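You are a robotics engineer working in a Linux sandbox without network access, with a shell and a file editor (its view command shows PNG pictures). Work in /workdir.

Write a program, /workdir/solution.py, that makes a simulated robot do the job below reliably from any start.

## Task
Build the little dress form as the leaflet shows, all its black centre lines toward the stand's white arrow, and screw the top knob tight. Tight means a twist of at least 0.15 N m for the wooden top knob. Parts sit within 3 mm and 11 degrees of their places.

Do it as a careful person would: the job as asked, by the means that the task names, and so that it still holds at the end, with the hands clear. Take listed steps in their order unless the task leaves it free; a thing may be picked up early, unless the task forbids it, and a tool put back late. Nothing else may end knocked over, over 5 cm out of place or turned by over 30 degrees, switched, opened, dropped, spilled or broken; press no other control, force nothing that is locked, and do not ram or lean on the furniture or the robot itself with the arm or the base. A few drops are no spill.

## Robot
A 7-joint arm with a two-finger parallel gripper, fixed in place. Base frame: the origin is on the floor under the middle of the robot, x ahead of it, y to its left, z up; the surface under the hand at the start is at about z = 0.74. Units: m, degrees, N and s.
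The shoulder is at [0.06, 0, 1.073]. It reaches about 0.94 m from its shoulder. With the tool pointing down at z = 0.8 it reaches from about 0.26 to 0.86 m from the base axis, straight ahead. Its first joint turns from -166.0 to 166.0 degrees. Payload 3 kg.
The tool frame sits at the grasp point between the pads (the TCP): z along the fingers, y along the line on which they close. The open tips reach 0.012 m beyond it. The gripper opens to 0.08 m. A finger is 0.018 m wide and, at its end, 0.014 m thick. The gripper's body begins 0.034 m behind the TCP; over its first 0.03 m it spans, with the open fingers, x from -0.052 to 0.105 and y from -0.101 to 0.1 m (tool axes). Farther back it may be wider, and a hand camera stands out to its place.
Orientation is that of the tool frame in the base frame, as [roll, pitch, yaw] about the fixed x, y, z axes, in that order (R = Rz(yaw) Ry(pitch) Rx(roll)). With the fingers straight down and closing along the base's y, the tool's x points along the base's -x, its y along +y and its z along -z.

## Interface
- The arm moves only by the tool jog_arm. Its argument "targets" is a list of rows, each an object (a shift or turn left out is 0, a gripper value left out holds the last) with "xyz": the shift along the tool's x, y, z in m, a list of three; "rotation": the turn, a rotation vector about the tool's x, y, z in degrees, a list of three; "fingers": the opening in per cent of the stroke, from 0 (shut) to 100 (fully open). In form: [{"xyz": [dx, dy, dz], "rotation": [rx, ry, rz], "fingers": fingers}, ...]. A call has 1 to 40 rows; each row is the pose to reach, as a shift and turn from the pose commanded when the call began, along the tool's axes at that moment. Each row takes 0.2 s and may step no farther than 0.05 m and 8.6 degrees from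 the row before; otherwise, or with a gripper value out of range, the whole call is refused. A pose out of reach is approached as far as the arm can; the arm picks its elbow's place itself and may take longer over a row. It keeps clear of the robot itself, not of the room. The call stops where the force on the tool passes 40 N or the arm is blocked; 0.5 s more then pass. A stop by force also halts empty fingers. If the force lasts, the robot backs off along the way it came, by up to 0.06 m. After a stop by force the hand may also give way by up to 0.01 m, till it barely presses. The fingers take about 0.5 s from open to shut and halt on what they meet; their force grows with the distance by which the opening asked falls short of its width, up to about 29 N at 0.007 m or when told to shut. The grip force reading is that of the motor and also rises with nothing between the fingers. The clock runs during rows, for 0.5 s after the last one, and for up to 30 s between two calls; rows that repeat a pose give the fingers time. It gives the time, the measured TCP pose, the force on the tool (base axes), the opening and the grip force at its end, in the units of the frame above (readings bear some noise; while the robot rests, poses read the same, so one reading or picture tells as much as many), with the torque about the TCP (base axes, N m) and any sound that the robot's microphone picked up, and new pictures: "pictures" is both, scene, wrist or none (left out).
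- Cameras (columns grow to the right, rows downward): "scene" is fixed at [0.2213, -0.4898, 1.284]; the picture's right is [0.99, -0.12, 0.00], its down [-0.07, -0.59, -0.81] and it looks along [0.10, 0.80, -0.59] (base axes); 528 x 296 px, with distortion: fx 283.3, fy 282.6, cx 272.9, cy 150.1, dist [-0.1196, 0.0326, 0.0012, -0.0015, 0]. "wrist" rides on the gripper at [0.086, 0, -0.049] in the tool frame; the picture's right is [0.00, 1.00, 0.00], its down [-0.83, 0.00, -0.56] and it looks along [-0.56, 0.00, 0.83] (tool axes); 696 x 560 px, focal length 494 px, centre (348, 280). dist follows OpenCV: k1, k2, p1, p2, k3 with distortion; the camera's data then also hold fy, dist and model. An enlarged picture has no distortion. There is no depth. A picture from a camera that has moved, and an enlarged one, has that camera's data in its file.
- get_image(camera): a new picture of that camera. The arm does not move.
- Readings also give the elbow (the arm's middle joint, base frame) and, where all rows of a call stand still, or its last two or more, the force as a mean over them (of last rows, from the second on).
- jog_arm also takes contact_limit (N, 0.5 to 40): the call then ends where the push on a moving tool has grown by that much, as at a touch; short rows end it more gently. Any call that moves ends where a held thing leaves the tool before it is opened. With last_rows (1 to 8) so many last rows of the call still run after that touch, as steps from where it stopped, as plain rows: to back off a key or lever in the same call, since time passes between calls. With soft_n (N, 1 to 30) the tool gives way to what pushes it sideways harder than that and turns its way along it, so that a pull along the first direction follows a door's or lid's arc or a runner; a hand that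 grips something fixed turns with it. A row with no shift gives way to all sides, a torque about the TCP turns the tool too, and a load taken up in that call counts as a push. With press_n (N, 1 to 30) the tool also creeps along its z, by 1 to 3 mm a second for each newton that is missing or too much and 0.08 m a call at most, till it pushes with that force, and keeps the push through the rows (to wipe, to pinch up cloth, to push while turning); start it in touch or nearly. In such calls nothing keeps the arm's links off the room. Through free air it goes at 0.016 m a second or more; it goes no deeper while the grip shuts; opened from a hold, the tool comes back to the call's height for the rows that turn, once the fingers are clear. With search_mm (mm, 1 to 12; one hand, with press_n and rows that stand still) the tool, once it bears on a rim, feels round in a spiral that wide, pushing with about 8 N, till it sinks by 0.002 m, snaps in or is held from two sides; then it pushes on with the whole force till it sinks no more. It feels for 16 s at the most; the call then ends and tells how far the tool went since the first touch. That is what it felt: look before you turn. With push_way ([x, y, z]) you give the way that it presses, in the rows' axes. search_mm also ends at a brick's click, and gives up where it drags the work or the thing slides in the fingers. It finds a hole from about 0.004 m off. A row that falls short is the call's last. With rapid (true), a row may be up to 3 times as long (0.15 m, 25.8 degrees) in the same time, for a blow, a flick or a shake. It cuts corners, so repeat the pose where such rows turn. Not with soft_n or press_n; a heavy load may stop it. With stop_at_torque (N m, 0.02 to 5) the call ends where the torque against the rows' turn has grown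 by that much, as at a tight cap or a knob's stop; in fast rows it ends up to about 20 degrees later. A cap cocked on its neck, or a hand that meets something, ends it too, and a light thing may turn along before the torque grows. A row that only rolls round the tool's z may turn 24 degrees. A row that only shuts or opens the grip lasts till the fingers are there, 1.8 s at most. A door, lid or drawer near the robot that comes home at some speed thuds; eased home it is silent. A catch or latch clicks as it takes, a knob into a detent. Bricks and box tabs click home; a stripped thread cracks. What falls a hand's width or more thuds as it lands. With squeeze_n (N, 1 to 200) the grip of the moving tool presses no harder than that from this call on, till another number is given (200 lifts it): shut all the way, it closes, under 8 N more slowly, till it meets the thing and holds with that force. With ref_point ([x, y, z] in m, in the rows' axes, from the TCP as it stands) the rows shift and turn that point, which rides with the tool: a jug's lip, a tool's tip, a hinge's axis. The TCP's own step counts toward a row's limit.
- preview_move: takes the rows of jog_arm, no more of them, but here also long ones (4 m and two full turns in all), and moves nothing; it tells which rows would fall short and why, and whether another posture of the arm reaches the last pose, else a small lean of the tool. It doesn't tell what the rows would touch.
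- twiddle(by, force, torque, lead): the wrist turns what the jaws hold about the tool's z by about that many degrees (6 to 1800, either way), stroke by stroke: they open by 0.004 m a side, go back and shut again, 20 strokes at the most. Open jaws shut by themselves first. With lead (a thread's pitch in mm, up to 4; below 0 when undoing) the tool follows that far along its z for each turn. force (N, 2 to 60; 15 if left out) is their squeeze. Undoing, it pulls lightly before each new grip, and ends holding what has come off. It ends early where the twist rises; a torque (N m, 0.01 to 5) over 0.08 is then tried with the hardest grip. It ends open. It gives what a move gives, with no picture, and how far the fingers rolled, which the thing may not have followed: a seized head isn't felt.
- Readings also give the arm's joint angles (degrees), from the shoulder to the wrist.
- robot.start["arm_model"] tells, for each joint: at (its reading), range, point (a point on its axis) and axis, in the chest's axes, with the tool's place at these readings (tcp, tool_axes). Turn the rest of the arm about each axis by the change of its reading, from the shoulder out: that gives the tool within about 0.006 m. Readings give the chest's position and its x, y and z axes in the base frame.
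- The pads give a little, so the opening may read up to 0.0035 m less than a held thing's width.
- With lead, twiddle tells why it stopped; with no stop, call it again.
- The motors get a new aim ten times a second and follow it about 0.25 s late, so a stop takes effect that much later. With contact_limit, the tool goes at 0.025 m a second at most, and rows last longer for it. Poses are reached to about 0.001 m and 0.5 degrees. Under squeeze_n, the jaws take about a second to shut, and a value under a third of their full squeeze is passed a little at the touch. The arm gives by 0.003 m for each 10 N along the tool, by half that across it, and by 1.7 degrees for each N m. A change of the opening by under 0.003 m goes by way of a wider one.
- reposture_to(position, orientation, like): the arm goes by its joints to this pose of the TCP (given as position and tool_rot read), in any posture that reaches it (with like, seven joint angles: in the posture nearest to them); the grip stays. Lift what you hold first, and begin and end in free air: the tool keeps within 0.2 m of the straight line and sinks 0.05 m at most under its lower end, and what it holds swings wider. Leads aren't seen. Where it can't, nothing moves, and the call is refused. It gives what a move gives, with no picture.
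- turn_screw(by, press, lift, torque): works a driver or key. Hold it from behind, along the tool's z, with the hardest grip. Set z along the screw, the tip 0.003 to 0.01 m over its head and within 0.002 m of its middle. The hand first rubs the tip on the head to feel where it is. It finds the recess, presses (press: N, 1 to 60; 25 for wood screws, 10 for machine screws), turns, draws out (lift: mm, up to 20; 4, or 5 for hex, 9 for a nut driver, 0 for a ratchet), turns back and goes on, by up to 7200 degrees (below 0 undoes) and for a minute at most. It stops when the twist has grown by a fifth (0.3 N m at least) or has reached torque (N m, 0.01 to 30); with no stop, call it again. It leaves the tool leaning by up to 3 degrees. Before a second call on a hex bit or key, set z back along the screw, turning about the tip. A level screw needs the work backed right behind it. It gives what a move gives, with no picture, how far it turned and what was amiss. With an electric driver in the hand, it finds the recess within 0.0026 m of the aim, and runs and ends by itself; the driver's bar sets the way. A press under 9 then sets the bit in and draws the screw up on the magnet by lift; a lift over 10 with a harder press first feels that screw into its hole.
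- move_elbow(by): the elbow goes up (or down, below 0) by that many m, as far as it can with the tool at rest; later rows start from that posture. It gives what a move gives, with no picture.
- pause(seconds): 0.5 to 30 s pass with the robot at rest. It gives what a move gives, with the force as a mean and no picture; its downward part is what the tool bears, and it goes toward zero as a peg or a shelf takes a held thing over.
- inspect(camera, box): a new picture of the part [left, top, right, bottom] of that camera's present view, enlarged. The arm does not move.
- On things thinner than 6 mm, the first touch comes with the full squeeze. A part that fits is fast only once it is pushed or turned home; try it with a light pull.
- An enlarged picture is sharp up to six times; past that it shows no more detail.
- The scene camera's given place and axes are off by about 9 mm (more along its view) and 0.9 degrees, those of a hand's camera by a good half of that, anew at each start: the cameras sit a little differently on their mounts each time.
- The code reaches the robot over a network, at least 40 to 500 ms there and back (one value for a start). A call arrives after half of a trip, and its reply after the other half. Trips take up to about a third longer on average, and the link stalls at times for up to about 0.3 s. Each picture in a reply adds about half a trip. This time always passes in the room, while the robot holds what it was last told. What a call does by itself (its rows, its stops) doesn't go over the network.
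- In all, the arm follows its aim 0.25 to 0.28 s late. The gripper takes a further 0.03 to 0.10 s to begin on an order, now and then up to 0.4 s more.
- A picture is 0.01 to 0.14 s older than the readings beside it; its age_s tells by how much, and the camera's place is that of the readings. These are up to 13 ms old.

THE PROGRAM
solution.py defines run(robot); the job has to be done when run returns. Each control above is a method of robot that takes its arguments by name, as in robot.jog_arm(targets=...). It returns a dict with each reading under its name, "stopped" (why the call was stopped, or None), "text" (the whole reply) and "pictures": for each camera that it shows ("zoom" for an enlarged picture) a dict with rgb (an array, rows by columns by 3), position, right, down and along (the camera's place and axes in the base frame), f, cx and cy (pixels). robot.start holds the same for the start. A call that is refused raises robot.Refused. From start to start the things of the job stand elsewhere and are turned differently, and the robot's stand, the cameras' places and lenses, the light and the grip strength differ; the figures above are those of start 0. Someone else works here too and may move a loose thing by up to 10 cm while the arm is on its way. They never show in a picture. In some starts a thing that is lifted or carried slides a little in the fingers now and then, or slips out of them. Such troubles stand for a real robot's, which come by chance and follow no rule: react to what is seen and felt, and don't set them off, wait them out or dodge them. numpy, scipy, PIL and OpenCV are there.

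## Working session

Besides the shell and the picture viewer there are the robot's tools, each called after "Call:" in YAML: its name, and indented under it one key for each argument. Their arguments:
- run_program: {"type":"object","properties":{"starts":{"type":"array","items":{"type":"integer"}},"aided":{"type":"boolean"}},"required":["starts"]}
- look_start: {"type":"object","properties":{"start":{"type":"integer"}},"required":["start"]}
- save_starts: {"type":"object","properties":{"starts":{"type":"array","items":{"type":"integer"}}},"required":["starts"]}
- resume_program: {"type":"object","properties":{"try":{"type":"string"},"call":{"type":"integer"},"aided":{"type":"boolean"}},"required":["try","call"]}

Start 0 reads:
t: 0.0
position: [0.4248, 0.1054, 1.0375]
tool_rot: [180.0, 0.0, 180.0]
contact_force: [-0.1, 0.4, 0.2]
moment: [-0.02, 0.02, -0.03]
finger_gap: 0.08
grasp_force: 0.1
joint angles: [15.0, -27.4, 1.1, 151.6, 0.6, 55.9, 15.6]
elbow: [-0.0083, -0.0165, 1.3906]
chest position: [0.0, -0.0001, 1.073]
chest axes: [[1.0, 0.0, 0.0], [0.0, 1.0, 0.0], [0.0, 0.0, 1.0]]
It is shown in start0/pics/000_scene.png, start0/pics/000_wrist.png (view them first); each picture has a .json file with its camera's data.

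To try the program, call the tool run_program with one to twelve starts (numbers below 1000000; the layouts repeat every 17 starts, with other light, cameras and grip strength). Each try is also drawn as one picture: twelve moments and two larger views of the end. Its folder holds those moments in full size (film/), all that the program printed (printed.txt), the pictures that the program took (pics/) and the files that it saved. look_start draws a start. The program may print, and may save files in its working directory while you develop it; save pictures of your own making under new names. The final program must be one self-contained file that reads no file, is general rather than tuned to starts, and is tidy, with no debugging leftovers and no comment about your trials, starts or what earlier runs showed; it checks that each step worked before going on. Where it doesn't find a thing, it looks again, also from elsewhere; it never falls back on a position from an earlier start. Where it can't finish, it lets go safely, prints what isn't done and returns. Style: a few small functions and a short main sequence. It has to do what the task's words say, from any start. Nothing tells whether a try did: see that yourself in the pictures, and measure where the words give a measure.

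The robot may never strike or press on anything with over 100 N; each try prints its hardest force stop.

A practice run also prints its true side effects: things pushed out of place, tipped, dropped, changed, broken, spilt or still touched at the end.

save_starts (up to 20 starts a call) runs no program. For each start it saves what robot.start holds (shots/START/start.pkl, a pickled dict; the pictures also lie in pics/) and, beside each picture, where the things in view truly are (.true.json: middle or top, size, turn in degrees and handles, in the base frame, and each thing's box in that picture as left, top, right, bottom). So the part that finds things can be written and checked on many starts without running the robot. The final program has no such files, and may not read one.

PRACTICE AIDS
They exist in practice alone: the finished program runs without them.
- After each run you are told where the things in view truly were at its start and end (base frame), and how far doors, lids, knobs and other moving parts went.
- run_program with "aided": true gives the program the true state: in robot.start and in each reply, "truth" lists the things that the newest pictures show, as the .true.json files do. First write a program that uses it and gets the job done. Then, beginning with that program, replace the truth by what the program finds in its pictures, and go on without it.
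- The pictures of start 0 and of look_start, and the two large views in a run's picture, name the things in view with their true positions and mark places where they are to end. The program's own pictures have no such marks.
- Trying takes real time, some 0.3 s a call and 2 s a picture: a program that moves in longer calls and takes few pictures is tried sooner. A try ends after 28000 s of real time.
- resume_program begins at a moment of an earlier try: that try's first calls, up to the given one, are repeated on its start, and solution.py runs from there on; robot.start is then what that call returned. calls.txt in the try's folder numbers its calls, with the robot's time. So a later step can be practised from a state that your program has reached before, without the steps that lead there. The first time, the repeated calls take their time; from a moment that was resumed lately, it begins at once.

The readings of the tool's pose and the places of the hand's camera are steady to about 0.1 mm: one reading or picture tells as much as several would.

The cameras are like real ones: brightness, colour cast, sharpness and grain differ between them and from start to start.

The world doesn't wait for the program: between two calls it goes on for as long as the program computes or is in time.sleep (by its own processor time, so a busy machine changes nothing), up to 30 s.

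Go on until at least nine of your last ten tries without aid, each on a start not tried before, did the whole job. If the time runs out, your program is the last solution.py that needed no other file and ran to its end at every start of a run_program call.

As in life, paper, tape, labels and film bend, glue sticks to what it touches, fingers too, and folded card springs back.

```bash
cd /workdir; ls -laR . | head -50; cat start0/pics/*.json; nproc; free -g; python3 -c "import numpy, scipy, cv2, PIL, sys; print(sys.version, numpy.__version__, scipy.__version__, cv2.__version__, PIL.__version__)"
```

```text
.:
total 16
drwxr-xr-x  4 agent agent 4096 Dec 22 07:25 .
drwxr-xr-x 22 root  root  4096 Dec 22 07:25 ..
drwxr-xr-x  2 agent agent 4096 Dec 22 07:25 pics
drwxr-xr-x  3 agent agent 4096 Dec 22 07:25 start0

./pics:
total 8
drwxr-xr-x 2 agent agent 4096 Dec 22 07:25 .
drwxr-xr-x 4 agent agent 4096 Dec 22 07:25 ..

./start0:
total 12
drwxr-xr-x 3 agent agent 4096 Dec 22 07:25 .
drwxr-xr-x 4 agent agent 4096 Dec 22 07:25 ..
drwxr-xr-x 2 agent agent 4096 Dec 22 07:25 pics

./start0/pics:
total 736
drwxr-xr-x 2 agent agent   4096 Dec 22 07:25 .
drwxr-xr-x 3 agent agent   4096 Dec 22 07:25 ..
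-rw-r--r-- 1 agent agent    277 Jan  1  1970 000_scene.json
-rw-r--r-- 1 agent agent 249812 Jan  1  1970 000_scene.png
-rw-r--r-- 1 agent agent    195 Jan  1  1970 000_wrist.json
-rw-r--r-- 1 agent agent 483594 Jan  1  1970 000_wrist.png
{"position": [0.2213, -0.4898, 1.284], "right": [0.9924, -0.1234, 0.0], "down": [-0.0731, -0.5882, -0.8054], "along": [0.0994, 0.7992, -0.5928], "f": 283.3, "cx": 272.9, "cy": 150.1, "fy": 282.6, "dist": [-0.1196, 0.0326, 0.0012, -0.0015, 0], "model": "radial", "age_s": 0.105}{"position": [0.3386, 0.1058, 1.0863], "right": [0.0002, 1.0, 0.0005], "down": [0.8276, -0.0005, 0.5612], "along": [0.5612, 0.0004, -0.8276], "f": 494.3, "cx": 348.0, "cy": 280.0, "age_s": 0.041}2
               total        used        free      shared  buff/cache   available
Mem:               3           0           3           0           0           3
Swap:              0           0           0
3.13.15 (main, Aug  5 2026, 12:25:43) [GCC 15.3.0] 2.3.5 1.16.1 4.12.0 12.3.0
```

View /workdir/start0/pics/000_scene.png

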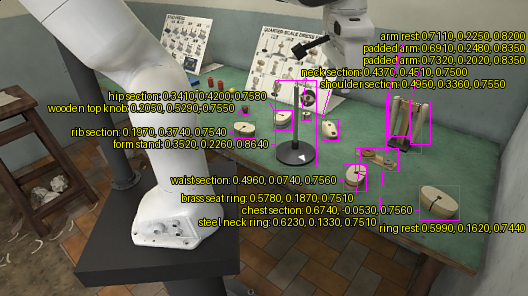

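View /workdir/start0/pics/000_wrist.png

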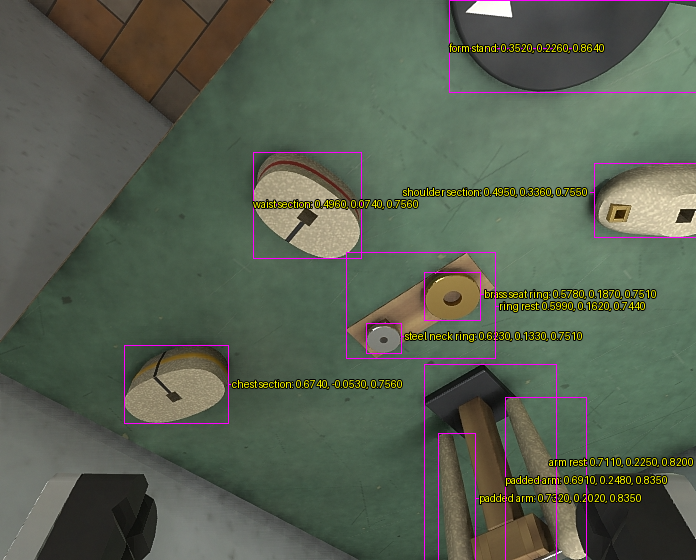

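Call:
save_starts:
  starts: [0,1,2,3,4,5,6,7,8,9,10,11,12,13,14,15,16]

```text
shots/0: start.pkl, pics/000_scene.true.json, pics/000_wrist.true.json
shots/1: start.pkl, pics/000_scene.true.json, pics/000_wrist.true.json
shots/2: start.pkl, pics/000_scene.true.json, pics/000_wrist.true.json
shots/3: start.pkl, pics/000_scene.true.json, pics/000_wrist.true.json
shots/4: start.pkl, pics/000_scene.true.json, pics/000_wrist.true.json
shots/5: start.pkl, pics/000_scene.true.json, pics/000_wrist.true.json
shots/6: start.pkl, pics/000_scene.true.json, pics/000_wrist.true.json
shots/7: start.pkl, pics/000_scene.true.json, pics/000_wrist.true.json
shots/8: start.pkl, pics/000_scene.true.json, pics/000_wrist.true.json
shots/9: start.pkl, pics/000_scene.true.json, pics/000_wrist.true.json
shots/10: start.pkl, pics/000_scene.true.json, pics/000_wrist.true.json
shots/11: start.pkl, pics/000_scene.true.json, pics/000_wrist.true.json
shots/12: start.pkl, pics/000_scene.true.json, pics/000_wrist.true.json
shots/13: start.pkl, pics/000_scene.true.json, pics/000_wrist.true.json
shots/14: start.pkl, pics/000_scene.true.json, pics/000_wrist.true.json
shots/15: start.pkl, pics/000_scene.true.json, pics/000_wrist.true.json
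shots/16: start.pkl, pics/000_scene.true.json, pics/000_wrist.true.json
```

```bash
cd /workdir; ls -R shots | head -30; cat shots/0/pics/*.true.json
```

```text
shots:
0
1
10
11
12
13
14
15
16
2
3
4
5
6
7
8
9

shots/0:
pics
start.pkl

shots/0/pics:
000_scene.json
000_scene.png
000_scene.true.json
000_wrist.json
000_wrist.png
000_wrist.true.json
{"time_s": 0.0, "things": [{"name": "form stand", "centre": [0.352, 0.226, 0.864], "size": [0.132, 0.132, 0.249], "yaw": 20.0, "tilt": 0, "foot_top_z": [0.74, 0.989], "box": [275, 80, 316, 167]}, {"name": "brass seat ring", "centre": [0.578, 0.187, 0.751], "size": [0.045, 0.045, 0.006], "yaw": 129.0, "tilt": 0, "foot_top_z": [0.748, 0.754], "box": [360, 147, 375, 157]}, {"name": "hip section", "centre": [0.341, 0.42, 0.758], "size": [0.092, 0.056, 0.036], "yaw": -126.0, "tilt": 0, "foot_top_z": [0.74, 0.776], "box": [273, 110, 292, 130]}, {"name": "waist section", "centre": [0.496, 0.074, 0.756], "size": [0.084, 0.051, 0.032], "yaw": 51.0, "tilt": 0, "foot_top_z": [0.74, 0.772], "box": [343, 164, 366, 191]}, {"name": "rib section", "centre": [0.197, 0.374, 0.754], "size": [0.089, 0.055, 0.028], "yaw": -42.0, "tilt": 0, "foot_top_z": [0.74, 0.768], "box": [233, 121, 255, 138]}, {"name": "chest section", "centre": [0.674, -0.053, 0.756], "size": [0.098, 0.058, 0.032], "yaw": -64.0, "tilt": 0, "foot_top_z": [0.74, 0.772], "box": [419, 185, 459, 220]}, {"name": "shoulder section", "centre": [0.495, 0.336, 0.755], "size": [0.11, 0.054, 0.03], "yaw": 92.0, "tilt": 0, "foot_top_z": [0.74, 0.77], "box": [321, 119, 338, 140]}, {"name": "neck section", "centre": [0.437, 0.451, 0.75], "size": [0.035, 0.032, 0.02], "yaw": -36.0, "tilt": 0, "foot_top_z": [0.74, 0.76], "box": [301, 111, 311, 120]}, {"name": "steel neck ring", "centre": [0.623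, 0.133, 0.751], "size": [0.03, 0.03, 0.006], "yaw": 129.0, "tilt": 0, "foot_top_z": [0.748, 0.754], "box": [383, 157, 393, 165]}, {"name": "padded arm", "centre": [0.732, 0.202, 0.835], "size": [0.044, 0.024, 0.142], "yaw": -48.0, "tilt": 3, "foot_top_z": [0.764, 0.907], "box": [410, 101, 430, 144]}, {"name": "padded arm", "centre": [0.691, 0.248, 0.835], "size": [0.044, 0.024, 0.142], "yaw": 132.0, "tilt": 3, "foot_top_z": [0.764, 0.907], "box": [388, 95, 409, 136]}, {"name": "wooden top knob", "centre": [0.205, 0.529, 0.755], "size": [0.027, 0.027, 0.031], "yaw": 86.0, "tilt": 0, "foot_top_z": [0.74, 0.771], "box": [241, 105, 249, 114]}, {"name": "ring rest", "centre": [0.599, 0.162, 0.744], "size": [0.125, 0.044, 0.008], "yaw": -51.0, "tilt": 0, "foot_top_z": [0.74, 0.748], "box": [355, 148, 398, 171]}, {"name": "arm rest", "centre": [0.711, 0.225, 0.82], "size": [0.07, 0.07, 0.16], "yaw": -48.0, "tilt": 0, "foot_top_z": [0.74, 0.9], "box": [386, 99, 421, 153]}]}{"time_s": 0.0, "things": [{"name": "form stand", "centre": [0.352, 0.226, 0.864], "size": [0.132, 0.132, 0.249], "yaw": 20.0, "tilt": 0, "foot_top_z": [0.74, 0.989], "box": [449, 0, 696, 92]}, {"name": "brass seat ring", "centre": [0.578, 0.187, 0.751], "size": [0.045, 0.045, 0.006], "yaw": 129.0, "tilt": 0, "foot_top_z": [0.748, 0.754], "box": [424, 272, 480, 320]}, {"name": "hip section", "centre": [0.341, 0.42, 0.758], "size": [0.092, 0.056, 0.036], "yaw": -126.0, "tilt": 0, "foot_top_z": [0.74, 0.776]}, {"name": "waist section", "centre": [0.496, 0.074, 0.756], "size": [0.084, 0.051, 0.032], "yaw": 51.0, "tilt": 0, "foot_top_z": [0.74, 0.772], "box": [253, 152, 361, 258]}, {"name": "rib section", "centre": [0.197, 0.374, 0.754], "size": [0.089, 0.055, 0.028], "yaw": -42.0, "tilt": 0, "foot_top_z": [0.74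, 0.768]}, {"name": "chest section", "centre": [0.674, -0.053, 0.756], "size": [0.098, 0.058, 0.032], "yaw": -64.0, "tilt": 0, "foot_top_z": [0.74, 0.772], "box": [124, 345, 228, 423]}, {"name": "shoulder section", "centre": [0.495, 0.336, 0.755], "size": [0.11, 0.054, 0.03], "yaw": 92.0, "tilt": 0, "foot_top_z": [0.74, 0.77], "box": [594, 163, 696, 237]}, {"name": "neck section", "centre": [0.437, 0.451, 0.75], "size": [0.035, 0.032, 0.02], "yaw": -36.0, "tilt": 0, "foot_top_z": [0.74, 0.76]}, {"name": "steel neck ring", "centre": [0.623, 0.133, 0.751], "size": [0.03, 0.03, 0.006], "yaw": 129.0, "tilt": 0, "foot_top_z": [0.748, 0.754], "box": [366, 323, 401, 353]}, {"name": "padded arm", "centre": [0.732, 0.202, 0.835], "size": [0.044, 0.024, 0.142], "yaw": -48.0, "tilt": 3, "foot_top_z": [0.764, 0.907], "box": [438, 433, 475, 560]}, {"name": "padded arm", "centre": [0.691, 0.248, 0.835], "size": [0.044, 0.024, 0.142], "yaw": 132.0, "tilt": 3, "foot_top_z": [0.764, 0.907], "box": [505, 397, 586, 560]}, {"name": "wooden top knob", "centre": [0.205, 0.529, 0.755], "size": [0.027, 0.027, 0.031], "yaw": 86.0, "tilt": 0, "foot_top_z": [0.74, 0.771]}, {"name": "ring rest", "centre": [0.599, 0.162, 0.744], "size": [0.125, 0.044, 0.008], "yaw": -51.0, "tilt": 0, "foot_top_z": [0.74, 0.748], "box": [346, 252, 495, 358]}, {"name": "arm rest", "centre": [0.711, 0.225, 0.82], "size": [0.07, 0.07, 0.16], "yaw": -48.0, "tilt": 0, "foot_top_z": [0.74, 0.9], "box": [424, 364, 556, 560]}]}
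```

```bash
cd /workdir; python3 -c "
import pickle, json, numpy as np
s=pickle.load(open('shots/0/start.pkl','rb'))
for k,v in s.items():
    if k=='pictures':
        for c,d in v.items(): print(c,{a:(b.shape if a=='rgb' else b) for a,b in d.items()})
    else: print(k,v)
for i in range(17):
    s=pickle.load(open(f'shots/{i}/start.pkl','rb'))
    t=json.load(open(f'shots/{i}/pics/000_scene.true.json'))
    print(i, s['position'], s['tool_rot'], s['pictures']['scene']['position'], len(t['things']))
    for th in t['things']: print('   ',th['name'],th['centre'],th['size'],th['yaw']) if i in (1,2,3) else None
"
python3 -c "
from PIL import Image
ims=[Image.open(f'/workdir/shots/{i}/pics/000_scene.png') for i in range(17)]
W=Image.new('RGB',(528*3,296*6))
for i,im in enumerate(ims): W.paste(im,((i%3)*528,(i//3)*296))
W.save('/workdir/m_scene.png')
"
```

```text
stopped None
text t: 0.0
position: [0.4248, 0.1054, 1.0375]
tool_rot: [180.0, 0.0, 180.0]
contact_force: [-0.1, 0.4, 0.2]
moment: [-0.02, 0.02, -0.03]
finger_gap: 0.08
grasp_force: 0.1
joint angles: [15.0, -27.4, 1.1, 151.6, 0.6, 55.9, 15.6]
elbow: [-0.0083, -0.0165, 1.3906]
chest position: [0.0, -0.0001, 1.073]
chest axes: [[1.0, 0.0, 0.0], [0.0, 1.0, 0.0], [0.0, 0.0, 1.0]]
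t 0.0
position [0.4248, 0.1054, 1.0375]
tool_rot [180.0, 0.0, 180.0]
contact_force [-0.1, 0.4, 0.2]
moment [-0.02, 0.02, -0.03]
finger_gap 0.08
grasp_force 0.1
joint angles [15.0, -27.4, 1.1, 151.6, 0.6, 55.9, 15.6]
elbow [-0.0083, -0.0165, 1.3906]
chest position [0.0, -0.0001, 1.073]
chest axes [[1.0, 0.0, 0.0], [0.0, 1.0, 0.0], [0.0, 0.0, 1.0]]
scene {'position': array([ 0.2213, -0.4898,  1.284 ]), 'right': array([ 0.9924, -0.1234,  0.    ]), 'down': array([-0.0731, -0.5882, -0.8054]), 'along': array([ 0.0994,  0.7992, -0.5928]), 'f': 283.3, 'cx': 272.9, 'cy': 150.1, 'fy': 282.6, 'dist': array([-0.1196,  0.0326,  0.0012, -0.0015,  0.    ]), 'model': 'radial', 'age_s': 0.105, 'rgb': (296, 528, 3)}
wrist {'position': array([0.3386, 0.1058, 1.0863]), 'right': array([2.e-04, 1.e+00, 5.e-04]), 'down': array([ 8.276e-01, -5.000e-04,  5.612e-01]), 'along': array([ 5.612e-01,  4.000e-04, -8.276e-01]), 'f': 494.3, 'cx': 348.0, 'cy': 280.0, 'age_s': 0.041, 'rgb': (560, 696, 3)}
arm_model {'at': [14.97, -27.44, 1.1, 151.57, 0.62, 55.86, 15.6], 'range': [[-164.0, 164.0], [-99.0, 99.0], [-164.0, 164.0], [6.0, 174.0], [-164.0, 164.0], [-33.0, 179.0], [-209.0, 119.0]], 'point': [[0.06, 0.0, 0.0], [0.06, 0.0, 0.0], [-0.0807, -0.0376, 0.2804], [-0.0104, -0.0172, 0.3185], [0.3401, 0.0816, 0.1713], [0.3401, 0.0816, 0.1713], [0.4249, 0.1053, 0.0643]], 'axis': [[0.0, 0.0, 1.0], [-0.2583, 0.9661, 0.0], [-0.4452, -0.119, 0.8875], [-0.2747, 0.9615, -0.0089], [0.7972, 0.2226, -0.5612], [-0.269, 0.9632, 0.0], [0.0, 0.0, -1.0]], 'slides': [False, False, False, False, False, False, False], 'tcp': [0.4249, 0.1053, -0.0357], 'tool_axes': [[-1.0, -0.0001, 0.0], [-0.0001, 1.0, 0.0], [0.0, 0.0, -1.0]]}
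0 [0.4248, 0.1054, 1.0375] [180.0, 0.0, 180.0] [ 0.2213 -0.4898  1.284 ] 14
1 [0.4229, 0.2379, 1.0224] [-180.0, 0.0, -180.0] [0.2247 0.6462 1.4403] 13
    form stand [0.553, 0.4, 0.864] [0.132, 0.132, 0.249] 44.0
    brass seat ring [0.694, 0.312, 0.751] [0.045, 0.045, 0.006] 121.0
    hip section [0.286, 0.654, 0.758] [0.092, 0.056, 0.036] -77.0
    waist section [0.604, 0.227, 0.756] [0.084, 0.051, 0.032] 59.0
    rib section [0.53, 0.577, 0.754] [0.089, 0.055, 0.028] 48.0
    chest section [0.678, 0.48, 0.756] [0.098, 0.058, 0.032] 32.0
    shoulder section [0.403, 0.474, 0.755] [0.11, 0.054, 0.03] 163.0
    neck section [0.448, 0.607, 0.75] [0.035, 0.032, 0.02] 62.0
    steel neck ring [0.73, 0.252, 0.751] [0.03, 0.03, 0.006] 121.0
    padded arm [0.864, 0.272, 0.835] [0.044, 0.024, 0.142] -33.0
    padded arm [0.812, 0.306, 0.835] [0.044, 0.024, 0.142] 147.0
    wooden top knob [0.297, 0.523, 0.755] [0.027, 0.027, 0.031] -164.0
    ring rest [0.711, 0.284, 0.744] [0.125, 0.044, 0.008] -59.0
2 [0.4809, -0.0213, 1.0853] [-180.0, 0.0, 180.0] [0.0592 0.65   1.2827] 14
    form stand [0.657, 0.527, 0.864] [0.132, 0.132, 0.249] 60.0
    brass seat ring [0.494, 0.268, 0.751] [0.045, 0.045, 0.006] 142.0
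    hip section [0.298, 0.507, 0.758] [0.092, 0.056, 0.036] 119.0
    waist section [0.417, 0.41, 0.756] [0.084, 0.051, 0.032] -56.0
    rib section [0.295, 0.722, 0.754] [0.089, 0.055, 0.028] -159.0
    chest section [0.57, 0.127, 0.756] [0.098, 0.058, 0.032] -126.0
    shoulder section [0.449, 0.578, 0.755] [0.11, 0.054, 0.03] 116.0
    neck section [0.141, 0.667, 0.75] [0.035, 0.032, 0.02] 82.0
    steel neck ring [0.55, 0.225, 0.751] [0.03, 0.03, 0.006] 142.0
    padded arm [0.735, 0.206, 0.835] [0.044, 0.024, 0.142] -59.0
    padded arm [0.703, 0.26, 0.835] [0.044, 0.024, 0.142] 121.0
    wooden top knob [0.477, 0.35, 0.755] [0.027, 0.027, 0.031] -153.0
    ring rest [0.52, 0.249, 0.744] [0.125, 0.044, 0.008] -38.0
    arm rest [0.719, 0.233, 0.82] [0.07, 0.07, 0.16] -59.0
3 [0.4142, 0.1301, 1.0763] [180.0, 0.0, 180.0] [0.0566 0.4973 1.2811] 14
    form stand [0.48, 0.41, 0.864] [0.132, 0.132, 0.249] 41.0
    brass seat ring [0.455, 0.252, 0.751] [0.045, 0.045, 0.006] 135.0
    hip section [0.391, 0.187, 0.758] [0.092, 0.056, 0.036] -64.0
    waist section [0.528, 0.044, 0.756] [0.084, 0.051, 0.032] 7.0
    rib section [0.302, 0.356, 0.754] [0.089, 0.055, 0.028] -30.0
    chest section [0.661, 0.155, 0.756] [0.098, 0.058, 0.032] -85.0
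    shoulder section [0.372, 0.487, 0.755] [0.11, 0.054, 0.03] 56.0
    neck section [0.149, 0.645, 0.75] [0.035, 0.032, 0.02] -66.0
    steel neck ring [0.505, 0.203, 0.751] [0.03, 0.03, 0.006] 135.0
    padded arm [0.741, 0.232, 0.835] [0.044, 0.024, 0.142] -47.0
    padded arm [0.699, 0.277, 0.835] [0.044, 0.024, 0.142] 133.0
    wooden top knob [0.147, 0.459, 0.755] [0.027, 0.027, 0.031] -71.0
    ring rest [0.478, 0.229, 0.744] [0.125, 0.044, 0.008] -45.0
    arm rest [0.72, 0.255, 0.82] [0.07, 0.07, 0.16] -47.0
4 [0.1935, 0.3808, 1.0741] [180.0, 0.0, 179.9] [0.2216 0.6429 1.2811] 14
5 [0.1903, 0.4426, 1.0898] [180.0, 0.0, -180.0] [0.052  0.6459 1.4397] 13
6 [0.4065, 0.0297, 1.0566] [-180.0, 0.0, 180.0] [0.3987 0.642  1.4418] 13
7 [0.1975, 0.3611, 1.0638] [-180.0, 0.0, -180.0] [ 0.2283 -0.494   1.4441] 15
8 [0.4568, 0.0828, 1.0143] [180.0, 0.0, 180.0] [0.0569 0.6429 1.2836] 14
9 [0.4953, -0.0934, 1.0783] [-180.0, 0.0, 180.0] [0.3969 0.6425 1.4418] 13
10 [0.0839, 0.4444, 1.0432] [180.0, 0.0, 180.0] [0.3975 0.4999 1.4391] 14
11 [0.2364, 0.5034, 1.0959] [180.0, 0.0, 180.0] [0.4033 0.647  1.4396] 16
12 [0.3927, 0.3289, 1.0951] [-180.0, 0.0, -180.0] [0.0521 0.6455 1.4399] 14
13 [0.3932, 0.0734, 1.0639] [180.0, 0.0, -180.0] [0.0583 0.5036 1.4427] 12
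14 [0.2505, 0.3617, 1.0457] [-180.0, 0.0, 180.0] [0.2253 0.6469 1.4404] 16
15 [0.0288, 0.3851, 1.0415] [-180.0, 0.0, 180.0] [0.0555 0.4942 1.2817] 12
16 [0.4116, 0.0286, 1.0619] [-180.0, 0.0, -180.0] [0.0556 0.6425 1.2829] 14
```

View /workdir/m_scene.png

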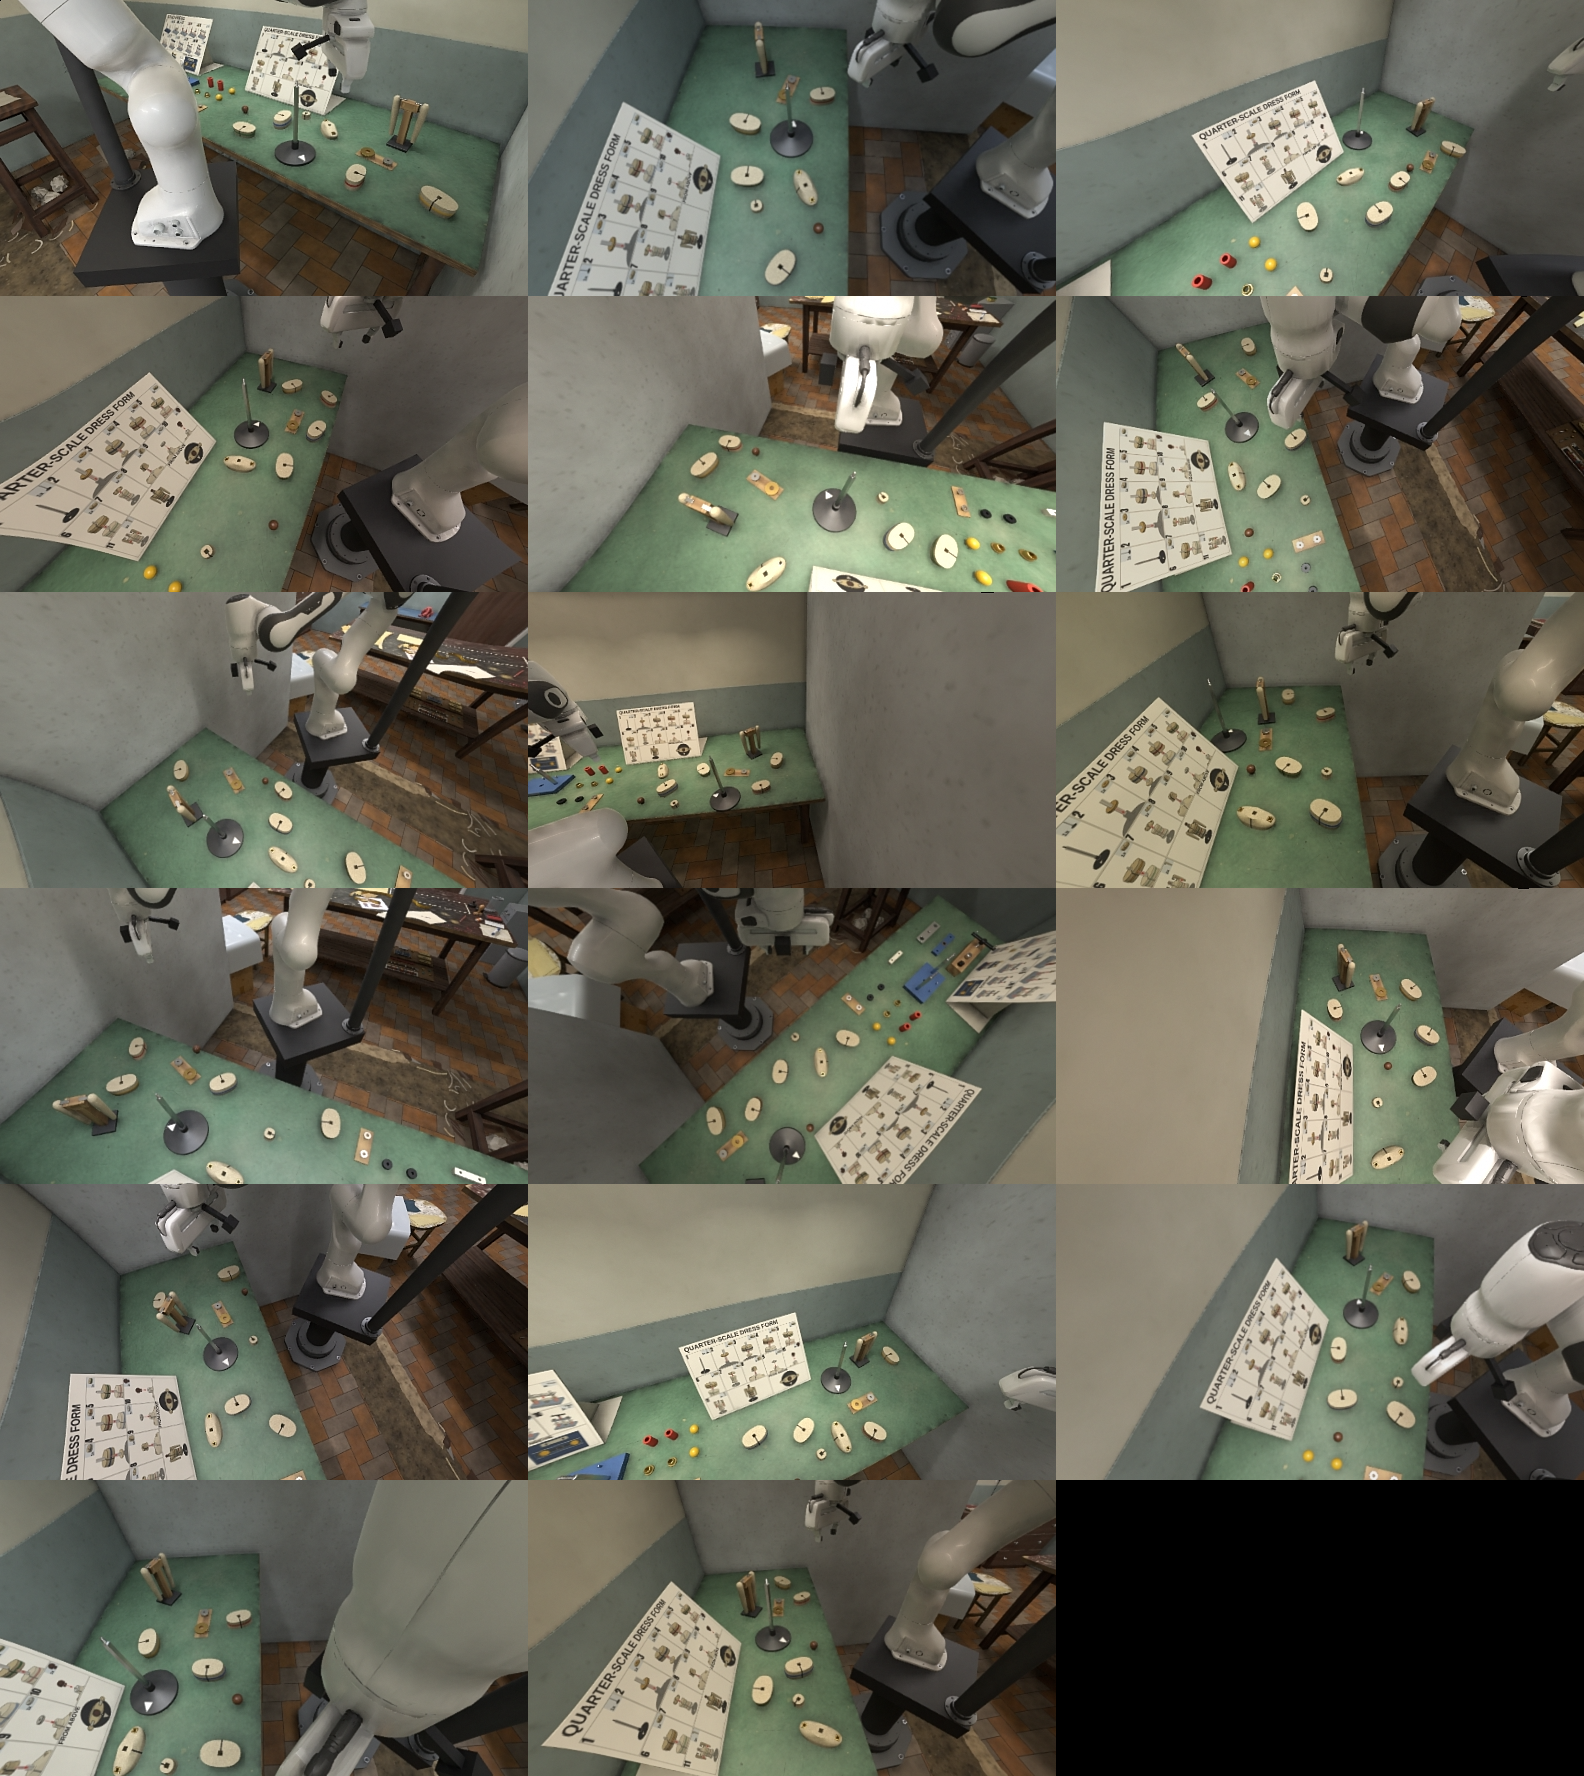

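```bash
cd /workdir; cat > lay.py <<'E'
import pickle, json, numpy as np, cv2
W=np.full((3*520,4*480,3),255,np.uint8)
allnames=set()
for i in range(17):
    s=pickle.load(open(f'shots/{i}/start.pkl','rb'))
    th=json.load(open(f'shots/{i}/pics/000_scene.true.json'))['things']
    th2=json.load(open(f'shots/{i}/pics/000_wrist.true.json'))['things']
    print(i,len(th),len(th2),[ (t['name'][:5],t['centre'][:2],t['yaw']) for t in th])
    for t in th: allnames.add((t['name'],tuple(t['size'])))
for a in sorted(allnames): print(a)
E
python3 lay.py; python3 -c "import matplotlib; print(matplotlib.__version__)"; pip list 2>/dev/null
```

```text
0 14 14 [('form ', [0.352, 0.226], 20.0), ('brass', [0.578, 0.187], 129.0), ('hip s', [0.341, 0.42], -126.0), ('waist', [0.496, 0.074], 51.0), ('rib s', [0.197, 0.374], -42.0), ('chest', [0.674, -0.053], -64.0), ('shoul', [0.495, 0.336], 92.0), ('neck ', [0.437, 0.451], -36.0), ('steel', [0.623, 0.133], 129.0), ('padde', [0.732, 0.202], -48.0), ('padde', [0.691, 0.248], 132.0), ('woode', [0.205, 0.529], 86.0), ('ring ', [0.599, 0.162], -51.0), ('arm r', [0.711, 0.225], -48.0)]
1 13 13 [('form ', [0.553, 0.4], 44.0), ('brass', [0.694, 0.312], 121.0), ('hip s', [0.286, 0.654], -77.0), ('waist', [0.604, 0.227], 59.0), ('rib s', [0.53, 0.577], 48.0), ('chest', [0.678, 0.48], 32.0), ('shoul', [0.403, 0.474], 163.0), ('neck ', [0.448, 0.607], 62.0), ('steel', [0.73, 0.252], 121.0), ('padde', [0.864, 0.272], -33.0), ('padde', [0.812, 0.306], 147.0), ('woode', [0.297, 0.523], -164.0), ('ring ', [0.711, 0.284], -59.0)]
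2 14 14 [('form ', [0.657, 0.527], 60.0), ('brass', [0.494, 0.268], 142.0), ('hip s', [0.298, 0.507], 119.0), ('waist', [0.417, 0.41], -56.0), ('rib s', [0.295, 0.722], -159.0), ('chest', [0.57, 0.127], -126.0), ('shoul', [0.449, 0.578], 116.0), ('neck ', [0.141, 0.667], 82.0), ('steel', [0.55, 0.225], 142.0), ('padde', [0.735, 0.206], -59.0), ('padde', [0.703, 0.26], 121.0), ('woode', [0.477, 0.35], -153.0), ('ring ', [0.52, 0.249], -38.0), ('arm r', [0.719, 0.233], -59.0)]
3 14 14 [('form ', [0.48, 0.41], 41.0), ('brass', [0.455, 0.252], 135.0), ('hip s', [0.391, 0.187], -64.0), ('waist', [0.528, 0.044], 7.0), ('rib s', [0.302, 0.356], -30.0), ('chest', [0.661, 0.155], -85.0), ('shoul', [0.372, 0.487], 56.0), ('neck ', [0.149, 0.645], -66.0), ('steel', [0.505, 0.203], 135.0), ('padde', [0.741, 0.232], -47.0), ('padde', [0.699, 0.277], 133.0), ('woode', [0.147, 0.459], -71.0), ('ring ', [0.478, 0.229], -45.0), ('arm r', [0.72, 0.255], -47.0)]
4 14 14 [('form ', [0.154, 0.466], 35.0), ('brass', [0.354, 0.445], 158.0), ('hip s', [-0.033, 0.511], -135.0), ('waist', [0.554, 0.315], 180.0), ('rib s', [-0.161, 0.527], -118.0), ('chest', [0.6, 0.422], 66.0), ('shoul', [0.299, 0.669], 48.0), ('neck ', [0.01, 0.402], 45.0), ('steel', [0.419, 0.418], 158.0), ('padde', [0.498, 0.57], -6.0), ('padde', [0.436, 0.576], 174.0), ('woode', [0.449, 0.328], 49.0), ('ring ', [0.384, 0.433], -22.0), ('arm r', [0.467, 0.573], -6.0)]
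5 13 13 [('form ', [0.496, 0.479], -108.0), ('brass', [0.589, 0.28], 163.0), ('hip s', [0.275, 0.435], 70.0), ('waist', [0.688, 0.45], 73.0), ('rib s', [0.269, 0.626], 74.0), ('chest', [0.714, 0.122], 144.0), ('shoul', [0.397, 0.649], -38.0), ('neck ', [0.141, 0.61], -27.0), ('steel', [0.656, 0.259], 163.0), ('padde', [0.829, 0.343], -18.0), ('padde', [0.77, 0.363], 162.0), ('woode', [0.252, 0.784], 35.0), ('thick', [0.051, 0.701], -45.0)]
6 13 13 [('form ', [0.555, 0.48], -116.0), ('brass', [0.505, 0.279], 115.0), ('hip s', [0.354, 0.464], 142.0), ('waist', [0.32, 0.341], 122.0), ('rib s', [0.142, 0.646], -92.0), ('chest', [0.747, 0.18], 101.0), ('shoul', [0.367, 0.579], -45.0), ('neck ', [0.297, 0.664], 138.0), ('steel', [0.534, 0.215], 115.0), ('padde', [0.698, 0.352], -59.0), ('padde', [0.666, 0.405], 121.0), ('woode', [0.385, 0.284], -99.0), ('ring ', [0.519, 0.25], -65.0)]
7 15 15 [('form ', [0.472, 0.108], -156.0), ('brass', [0.591, 0.221], 125.0), ('hip s', [0.335, 0.365], 176.0), ('waist', [0.607, 0.019], -31.0), ('rib s', [0.511, 0.334], -103.0), ('chest', [0.783, 0.081], -154.0), ('shoul', [0.374, 0.512], -114.0), ('neck ', [0.313, 0.255], -2.0), ('steel', [0.631, 0.163], 125.0), ('padde', [0.793, 0.226], -15.0), ('padde', [0.733, 0.243], 165.0), ('woode', [0.223, 0.393], -128.0), ('thick', [0.051, 0.56], -45.0), ('washe', [0.071, 0.58], -45.0), ('yello', [0.166, 0.668], 135.0)]
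8 14 14 [('form ', [0.775, 0.421], 49.0), ('brass', [0.658, 0.338], 143.0), ('hip s', [0.3, 0.403], -171.0), ('waist', [0.618, 0.069], 77.0), ('rib s', [0.498, 0.36], -168.0), ('chest', [0.846, 0.077], -38.0), ('shoul', [0.426, 0.531], -155.0), ('neck ', [0.399, 0.294], 90.0), ('steel', [0.714, 0.295], 143.0), ('padde', [0.815, 0.221], -36.0), ('padde', [0.765, 0.257], 144.0), ('woode', [0.577, 0.447], 174.0), ('arm r', [0.79, 0.239], -36.0), ('ring ', [0.684, 0.318], -37.0)]
9 13 13 [('form ', [0.537, 0.347], 56.0), ('brass', [0.489, 0.159], 115.0), ('hip s', [0.393, 0.24], 5.0), ('waist', [0.652, -0.016], -102.0), ('rib s', [0.136, 0.486], 60.0), ('chest', [0.707, 0.125], 0.0), ('shoul', [0.463, 0.501], -47.0), ('neck ', [0.313, 0.443], -136.0), ('steel', [0.518, 0.095], 115.0), ('padde', [0.801, 0.23], -8.0), ('padde', [0.74, 0.239], 172.0), ('woode', [0.447, 0.067], -41.0), ('ring ', [0.502, 0.129], -65.0)]
10 14 14 [('form ', [0.653, 0.442], 141.0), ('brass', [0.646, 0.261], 133.0), ('hip s', [0.386, 0.407], 175.0), ('waist', [0.524, 0.316], 166.0), ('rib s', [0.255, 0.655], 73.0), ('chest', [0.574, 0.176], 17.0), ('shoul', [0.347, 0.557], -173.0), ('neck ', [0.253, 0.456], -42.0), ('steel', [0.694, 0.209], 133.0), ('padde', [0.808, 0.365], 98.0), ('woode', [0.582, 0.522], 29.0), ('thick', [0.086, 0.666], -45.0), ('washe', [0.106, 0.686], -45.0), ('black', [0.078, 0.757], 135.0)]
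11 16 16 [('form ', [0.472, 0.338], -126.0), ('brass', [0.592, 0.191], 148.0), ('hip s', [0.35, 0.207], 11.0), ('waist', [0.656, 0.386], -26.0), ('rib s', [0.263, 0.335], 73.0), ('chest', [0.517, 0.098], -7.0), ('shoul', [0.178, 0.612], 69.0), ('neck ', [0.317, 0.514], -111.0), ('steel', [0.651, 0.155], 148.0), ('padde', [0.761, 0.256], -20.0), ('padde', [0.702, 0.277], 160.0), ('woode', [0.376, 0.399], -140.0), ('dress', [0.433, 0.646], -44.0), ('yello', [0.095, 0.668], 135.0), ('thick', [0.02, 0.6], -45.0), ('yello', [0.152, 0.725], 135.0)]
12 14 14 [('form ', [0.33, 0.518], -118.0), ('brass', [0.388, 0.385], 146.0), ('hip s', [0.181, 0.65], 52.0), ('waist', [0.685, 0.431], 115.0), ('rib s', [0.021, 0.647], 177.0), ('chest', [0.486, 0.182], -129.0), ('shoul', [0.219, 0.757], 131.0), ('neck ', [0.241, 0.421], 69.0), ('steel', [0.446, 0.346], 146.0), ('padde', [0.534, 0.446], -81.0), ('padde', [0.524, 0.508], 99.0), ('woode', [0.375, 0.241], 1.0), ('arm r', [0.529, 0.477], -81.0), ('ring ', [0.415, 0.367], -34.0)]
13 12 12 [('form ', [0.501, 0.534], -64.0), ('brass', [0.421, 0.425], 139.0), ('hip s', [0.157, 0.719], -26.0), ('waist', [0.341, 0.344], -99.0), ('rib s', [0.248, 0.575], 170.0), ('chest', [0.727, 0.327], -137.0), ('shoul', [0.283, 0.448], -135.0), ('neck ', [0.203, 0.492], 58.0), ('steel', [0.474, 0.379], 139.0), ('padde', [0.678, 0.444], -36.0), ('padde', [0.628, 0.48], 144.0), ('woode', [0.096, 0.53], -108.0)]
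14 16 16 [('form ', [0.58, 0.298], 66.0), ('brass', [0.647, 0.168], 112.0), ('hip s', [0.343, 0.529], 66.0), ('waist', [0.489, 0.452], 146.0), ('rib s', [0.216, 0.406], -162.0), ('chest', [0.596, 0.042], 162.0), ('shoul', [0.441, 0.221], 140.0), ('neck ', [0.3, 0.349], -147.0), ('steel', [0.674, 0.103], 112.0), ('padde', [0.843, 0.127], -78.0), ('padde', [0.83, 0.188], 102.0), ('woode', [0.259, 0.594], -14.0), ('thick', [0.086, 0.525], -45.0), ('thick', [0.126, 0.564], -45.0), ('washe', [0.106, 0.544], -45.0), ('yello', [0.202, 0.633], 135.0)]
15 12 12 [('form ', [0.436, 0.54], -137.0), ('brass', [0.516, 0.319], 136.0), ('hip s', [0.37, 0.397], -137.0), ('waist', [0.449, 0.213], -118.0), ('rib s', [0.181, 0.512], 40.0), ('chest', [0.584, 0.47], 148.0), ('shoul', [0.343, 0.66], -54.0), ('neck ', [0.248, 0.611], 118.0), ('steel', [0.566, 0.27], 136.0), ('padde', [0.754, 0.282], -68.0), ('padde', [0.73, 0.339], 112.0), ('woode', [0.249, 0.4], -124.0)]
16 14 14 [('form ', [0.456, 0.276], -82.0), ('brass', [0.549, 0.145], 129.0), ('hip s', [0.293, 0.333], -123.0), ('waist', [0.515, 0.024], -104.0), ('rib s', [0.325, 0.459], 125.0), ('chest', [0.675, -0.028], 171.0), ('shoul', [0.13, 0.457], 16.0), ('neck ', [0.229, 0.419], 180.0), ('steel', [0.594, 0.091], 129.0), ('padde', [0.649, 0.184], -72.0), ('padde', [0.63, 0.243], 108.0), ('woode', [0.312, 0.225], 83.0), ('ring ', [0.57, 0.12], -51.0), ('arm r', [0.64, 0.213], -72.0)]
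('arm rest', (0.07, 0.07, 0.16))
('black thumb nut', (0.028, 0.028, 0.014))
('brass seat ring', (0.045, 0.045, 0.006))
('chest section', (0.098, 0.058, 0.032))
('dress form leaflet', (0.42, 0.193, 0.265))
('form stand', (0.132, 0.132, 0.249))
('hip section', (0.092, 0.056, 0.036))
('neck section', (0.035, 0.032, 0.02))
('padded arm', (0.044, 0.024, 0.142))
('rib section', (0.089, 0.055, 0.028))
('ring rest', (0.125, 0.044, 0.008))
('shoulder section', (0.11, 0.054, 0.03))
('steel neck ring', (0.03, 0.03, 0.006))
('thick washer', (0.022, 0.022, 0.004))
('waist section', (0.084, 0.051, 0.032))
('washer rest', (0.04, 0.1, 0.016))
('wooden top knob', (0.027, 0.027, 0.031))
('yellow fly weight', (0.03, 0.03, 0.026))Traceback (most recent call last):
  File "<string>", line 1, in <module>
    import matplotlib; print(matplotlib.__version__)
    ^^^^^^^^^^^^^^^^^
ModuleNotFoundError: No module named 'matplotlib'
```

Call:
look_start:
  start: 14

```text
t: 0.0
position: [0.2505, 0.3617, 1.0457]
tool_rot: [-180.0, 0.0, 180.0]
contact_force: [-0.2, 0.3, -0.2]
moment: [0.0, -0.01, 0.01]
finger_gap: 0.0802
grasp_force: 0.0
joint angles: [61.2, -22.5, 1.0, 146.1, 0.5, 56.4, 61.9]
elbow: [0.0367, -0.0421, 1.3988]
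chest position: [0.0001, 0.0, 1.0729]
chest axes: [[1.0, 0.0, 0.0], [0.0, 1.0, 0.0], [0.0, 0.0, 1.0]]
pictures: runs/002_start14/pics/000_scene.png, runs/002_start14/pics/000_wrist.png
```

View /workdir/runs/002_start14/pics/000_scene.png

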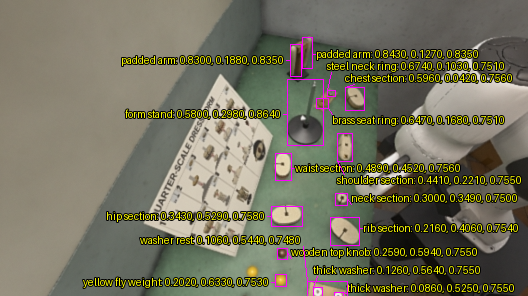

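View /workdir/runs/002_start14/pics/000_wrist.png

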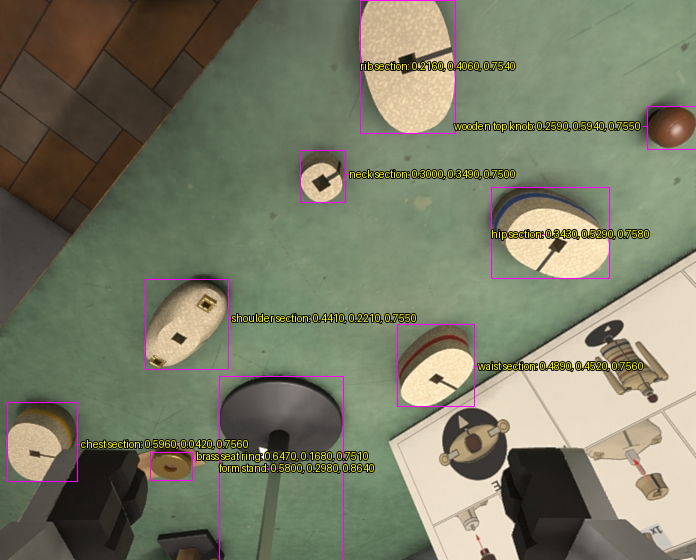

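```bash
cd /workdir; cat shots/11/pics/000_scene.true.json | python3 -c "
import json,sys
for t in json.load(sys.stdin)['things']: print(t)"
mkdir -p dev; cat > dev/base.py <<'E'
import numpy as np, cv2, pickle
from scipy.spatial.transform import Rotation as Rot

class Arm:
    def __init__(s, robot):
        s.r = robot; s.last = robot.start
    @property
    def p(s): return np.array(s.last['position'], float)
    @property
    def R(s): return Rot.from_euler('xyz', s.last['tool_rot'], degrees=True).as_matrix()
    def call(s, name, **kw):
        out = getattr(s.r, name)(**kw)
        if 'position' in out: s.last = out
        return out
    def move(s, p, R=None, fingers=None, step=0.04, astep=7.5, **kw):
        p0, R0 = s.p, s.R
        R = R0 if R is None else R
        d = R0.T @ (np.array(p) - p0); rv = Rot.from_matrix(R0.T @ R).as_rotvec(degrees=True)
        n = int(max(1, np.ceil(np.linalg.norm(d) / step), np.ceil(np.linalg.norm(rv) / astep)))
        n = min(n, 40)
        rows = [dict(xyz=list(d * (i + 1) / n), rotation=list(rv * (i + 1) / n)) for i in range(n)]
        if fingers is not None:
            for r in rows: r['fingers'] = fingers
        return s.call('jog_arm', targets=rows, **kw)

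def down(head, tilt=0):
    """camera looks toward heading `head` (deg); tilt>0 swings fingers toward heading"""
    return (Rot.from_euler('z', head, degrees=True) * Rot.from_euler('y', -tilt, degrees=True) * Rot.from_euler('xyz', [180, 0, 180], degrees=True)).as_matrix()
CAM_P = np.array([0.086, 0, -0.049]); CAM_A = np.array([-0.5612, 0, 0.8276])
def look_pose(target, head, tilt, dist):
    R = down(head, tilt)
    return np.array(target) - dist * (R @ CAM_A) - R @ CAM_P, R
def save(name, pic):
    cv2.imwrite(name + '.png', pic['rgb'][:, :, ::-1])
E
cat dev/base.py > solution.py; cat >> solution.py <<'E'

def run(robot):
    a = Arm(robot)
    a.move(a.p + [0, 0, 0.05], down(45))
    p, R = look_pose([0.43, 0.64, 0.88], 46, 10, 0.42)
    print(p)
    o = a.move(p, R, pictures='wrist'); print(o['text'])
    for j in range(3):
        for i in range(3):
            o = robot.inspect(camera='wrist', box=[60 + i * 180, 60 + j * 130, 60 + i * 180 + 216, 60 + j * 130 + 170])
    print(o['text'], {k: (v if k != 'rgb' else v.shape) for k, v in o['pictures']['zoom'].items()})
E
```

```text
{'name': 'form stand', 'centre': [0.472, 0.338, 0.864], 'size': [0.132, 0.132, 0.249], 'yaw': -126.0, 'tilt': 0, 'foot_top_z': [0.74, 0.989], 'box': [304, 115, 346, 167]}
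{'name': 'brass seat ring', 'centre': [0.592, 0.191, 0.751], 'size': [0.045, 0.045, 0.006], 'yaw': 148.0, 'tilt': 0, 'foot_top_z': [0.748, 0.754], 'box': [319, 99, 331, 109]}
{'name': 'hip section', 'centre': [0.35, 0.207, 0.758], 'size': [0.092, 0.056, 0.036], 'yaw': 11.0, 'tilt': 0, 'foot_top_z': [0.74, 0.776], 'box': [358, 137, 383, 158]}
{'name': 'waist section', 'centre': [0.656, 0.386, 0.756], 'size': [0.084, 0.051, 0.032], 'yaw': -26.0, 'tilt': 0, 'foot_top_z': [0.74, 0.772], 'box': [271, 111, 287, 133]}
{'name': 'rib section', 'centre': [0.263, 0.335, 0.754], 'size': [0.089, 0.055, 0.028], 'yaw': 73.0, 'tilt': 0, 'foot_top_z': [0.74, 0.768], 'box': [355, 178, 381, 198]}
{'name': 'chest section', 'centre': [0.517, 0.098, 0.756], 'size': [0.098, 0.058, 0.032], 'yaw': -7.0, 'tilt': 0, 'foot_top_z': [0.74, 0.772], 'box': [343, 91, 366, 113]}
{'name': 'shoulder section', 'centre': [0.178, 0.612, 0.755], 'size': [0.11, 0.054, 0.03], 'yaw': 69.0, 'tilt': 0, 'foot_top_z': [0.74, 0.77], 'box': [315, 257, 349, 282]}
{'name': 'neck section', 'centre': [0.317, 0.514, 0.75], 'size': [0.035, 0.032, 0.02], 'yaw': -111.0, 'tilt': 0, 'foot_top_z': [0.74, 0.76], 'box': [315, 209, 327, 220]}
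{'name': 'steel neck ring', 'centre': [0.651, 0.155, 0.751], 'size': [0.03, 0.03, 0.006], 'yaw': 148.0, 'tilt': 0, 'foot_top_z': [0.748, 0.754], 'box': [317, 87, 324, 93]}
{'name': 'padded arm', 'centre': [0.761, 0.256, 0.835], 'size': [0.044, 0.024, 0.142], 'yaw': -20.0, 'tilt': 3, 'foot_top_z': [0.764, 0.907], 'box': [281, 56, 290, 85]}
{'name': 'padded arm', 'centre': [0.702, 0.277, 0.835], 'size': [0.044, 0.024, 0.142], 'yaw': 160.0, 'tilt': 3, 'foot_top_z': [0.764, 0.907], 'box': [289, 69, 299, 100]}
{'name': 'wooden top knob', 'centre': [0.376, 0.399, 0.755], 'size': [0.027, 0.027, 0.031], 'yaw': -140.0, 'tilt': 0, 'foot_top_z': [0.74, 0.771], 'box': [328, 174, 336, 182]}
{'name': 'dress form leaflet', 'centre': [0.433, 0.646, 0.873], 'size': [0.42, 0.193, 0.265], 'yaw': -44.0, 'tilt': 0, 'foot_top_z': [0.74, 1.005], 'box': [230, 122, 298, 309]}
{'name': 'yellow fly weight', 'centre': [0.095, 0.668, 0.753], 'size': [0.03, 0.03, 0.026], 'yaw': 135.0, 'tilt': 0, 'foot_top_z': [0.74, 0.766], 'box': [333, 298, 343, 308]}
{'name': 'thick washer', 'centre': [0.02, 0.6, 0.755], 'size': [0.022, 0.022, 0.004], 'yaw': -45.0, 'tilt': 0, 'foot_top_z': [0.753, 0.757], 'box': [368, 302, 375, 306]}
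{'name': 'yellow fly weight', 'centre': [0.152, 0.725, 0.753], 'size': [0.03, 0.03, 0.026], 'yaw': 135.0, 'tilt': 0, 'foot_top_z': [0.74, 0.766], 'box': [306, 298, 317, 309]}
```

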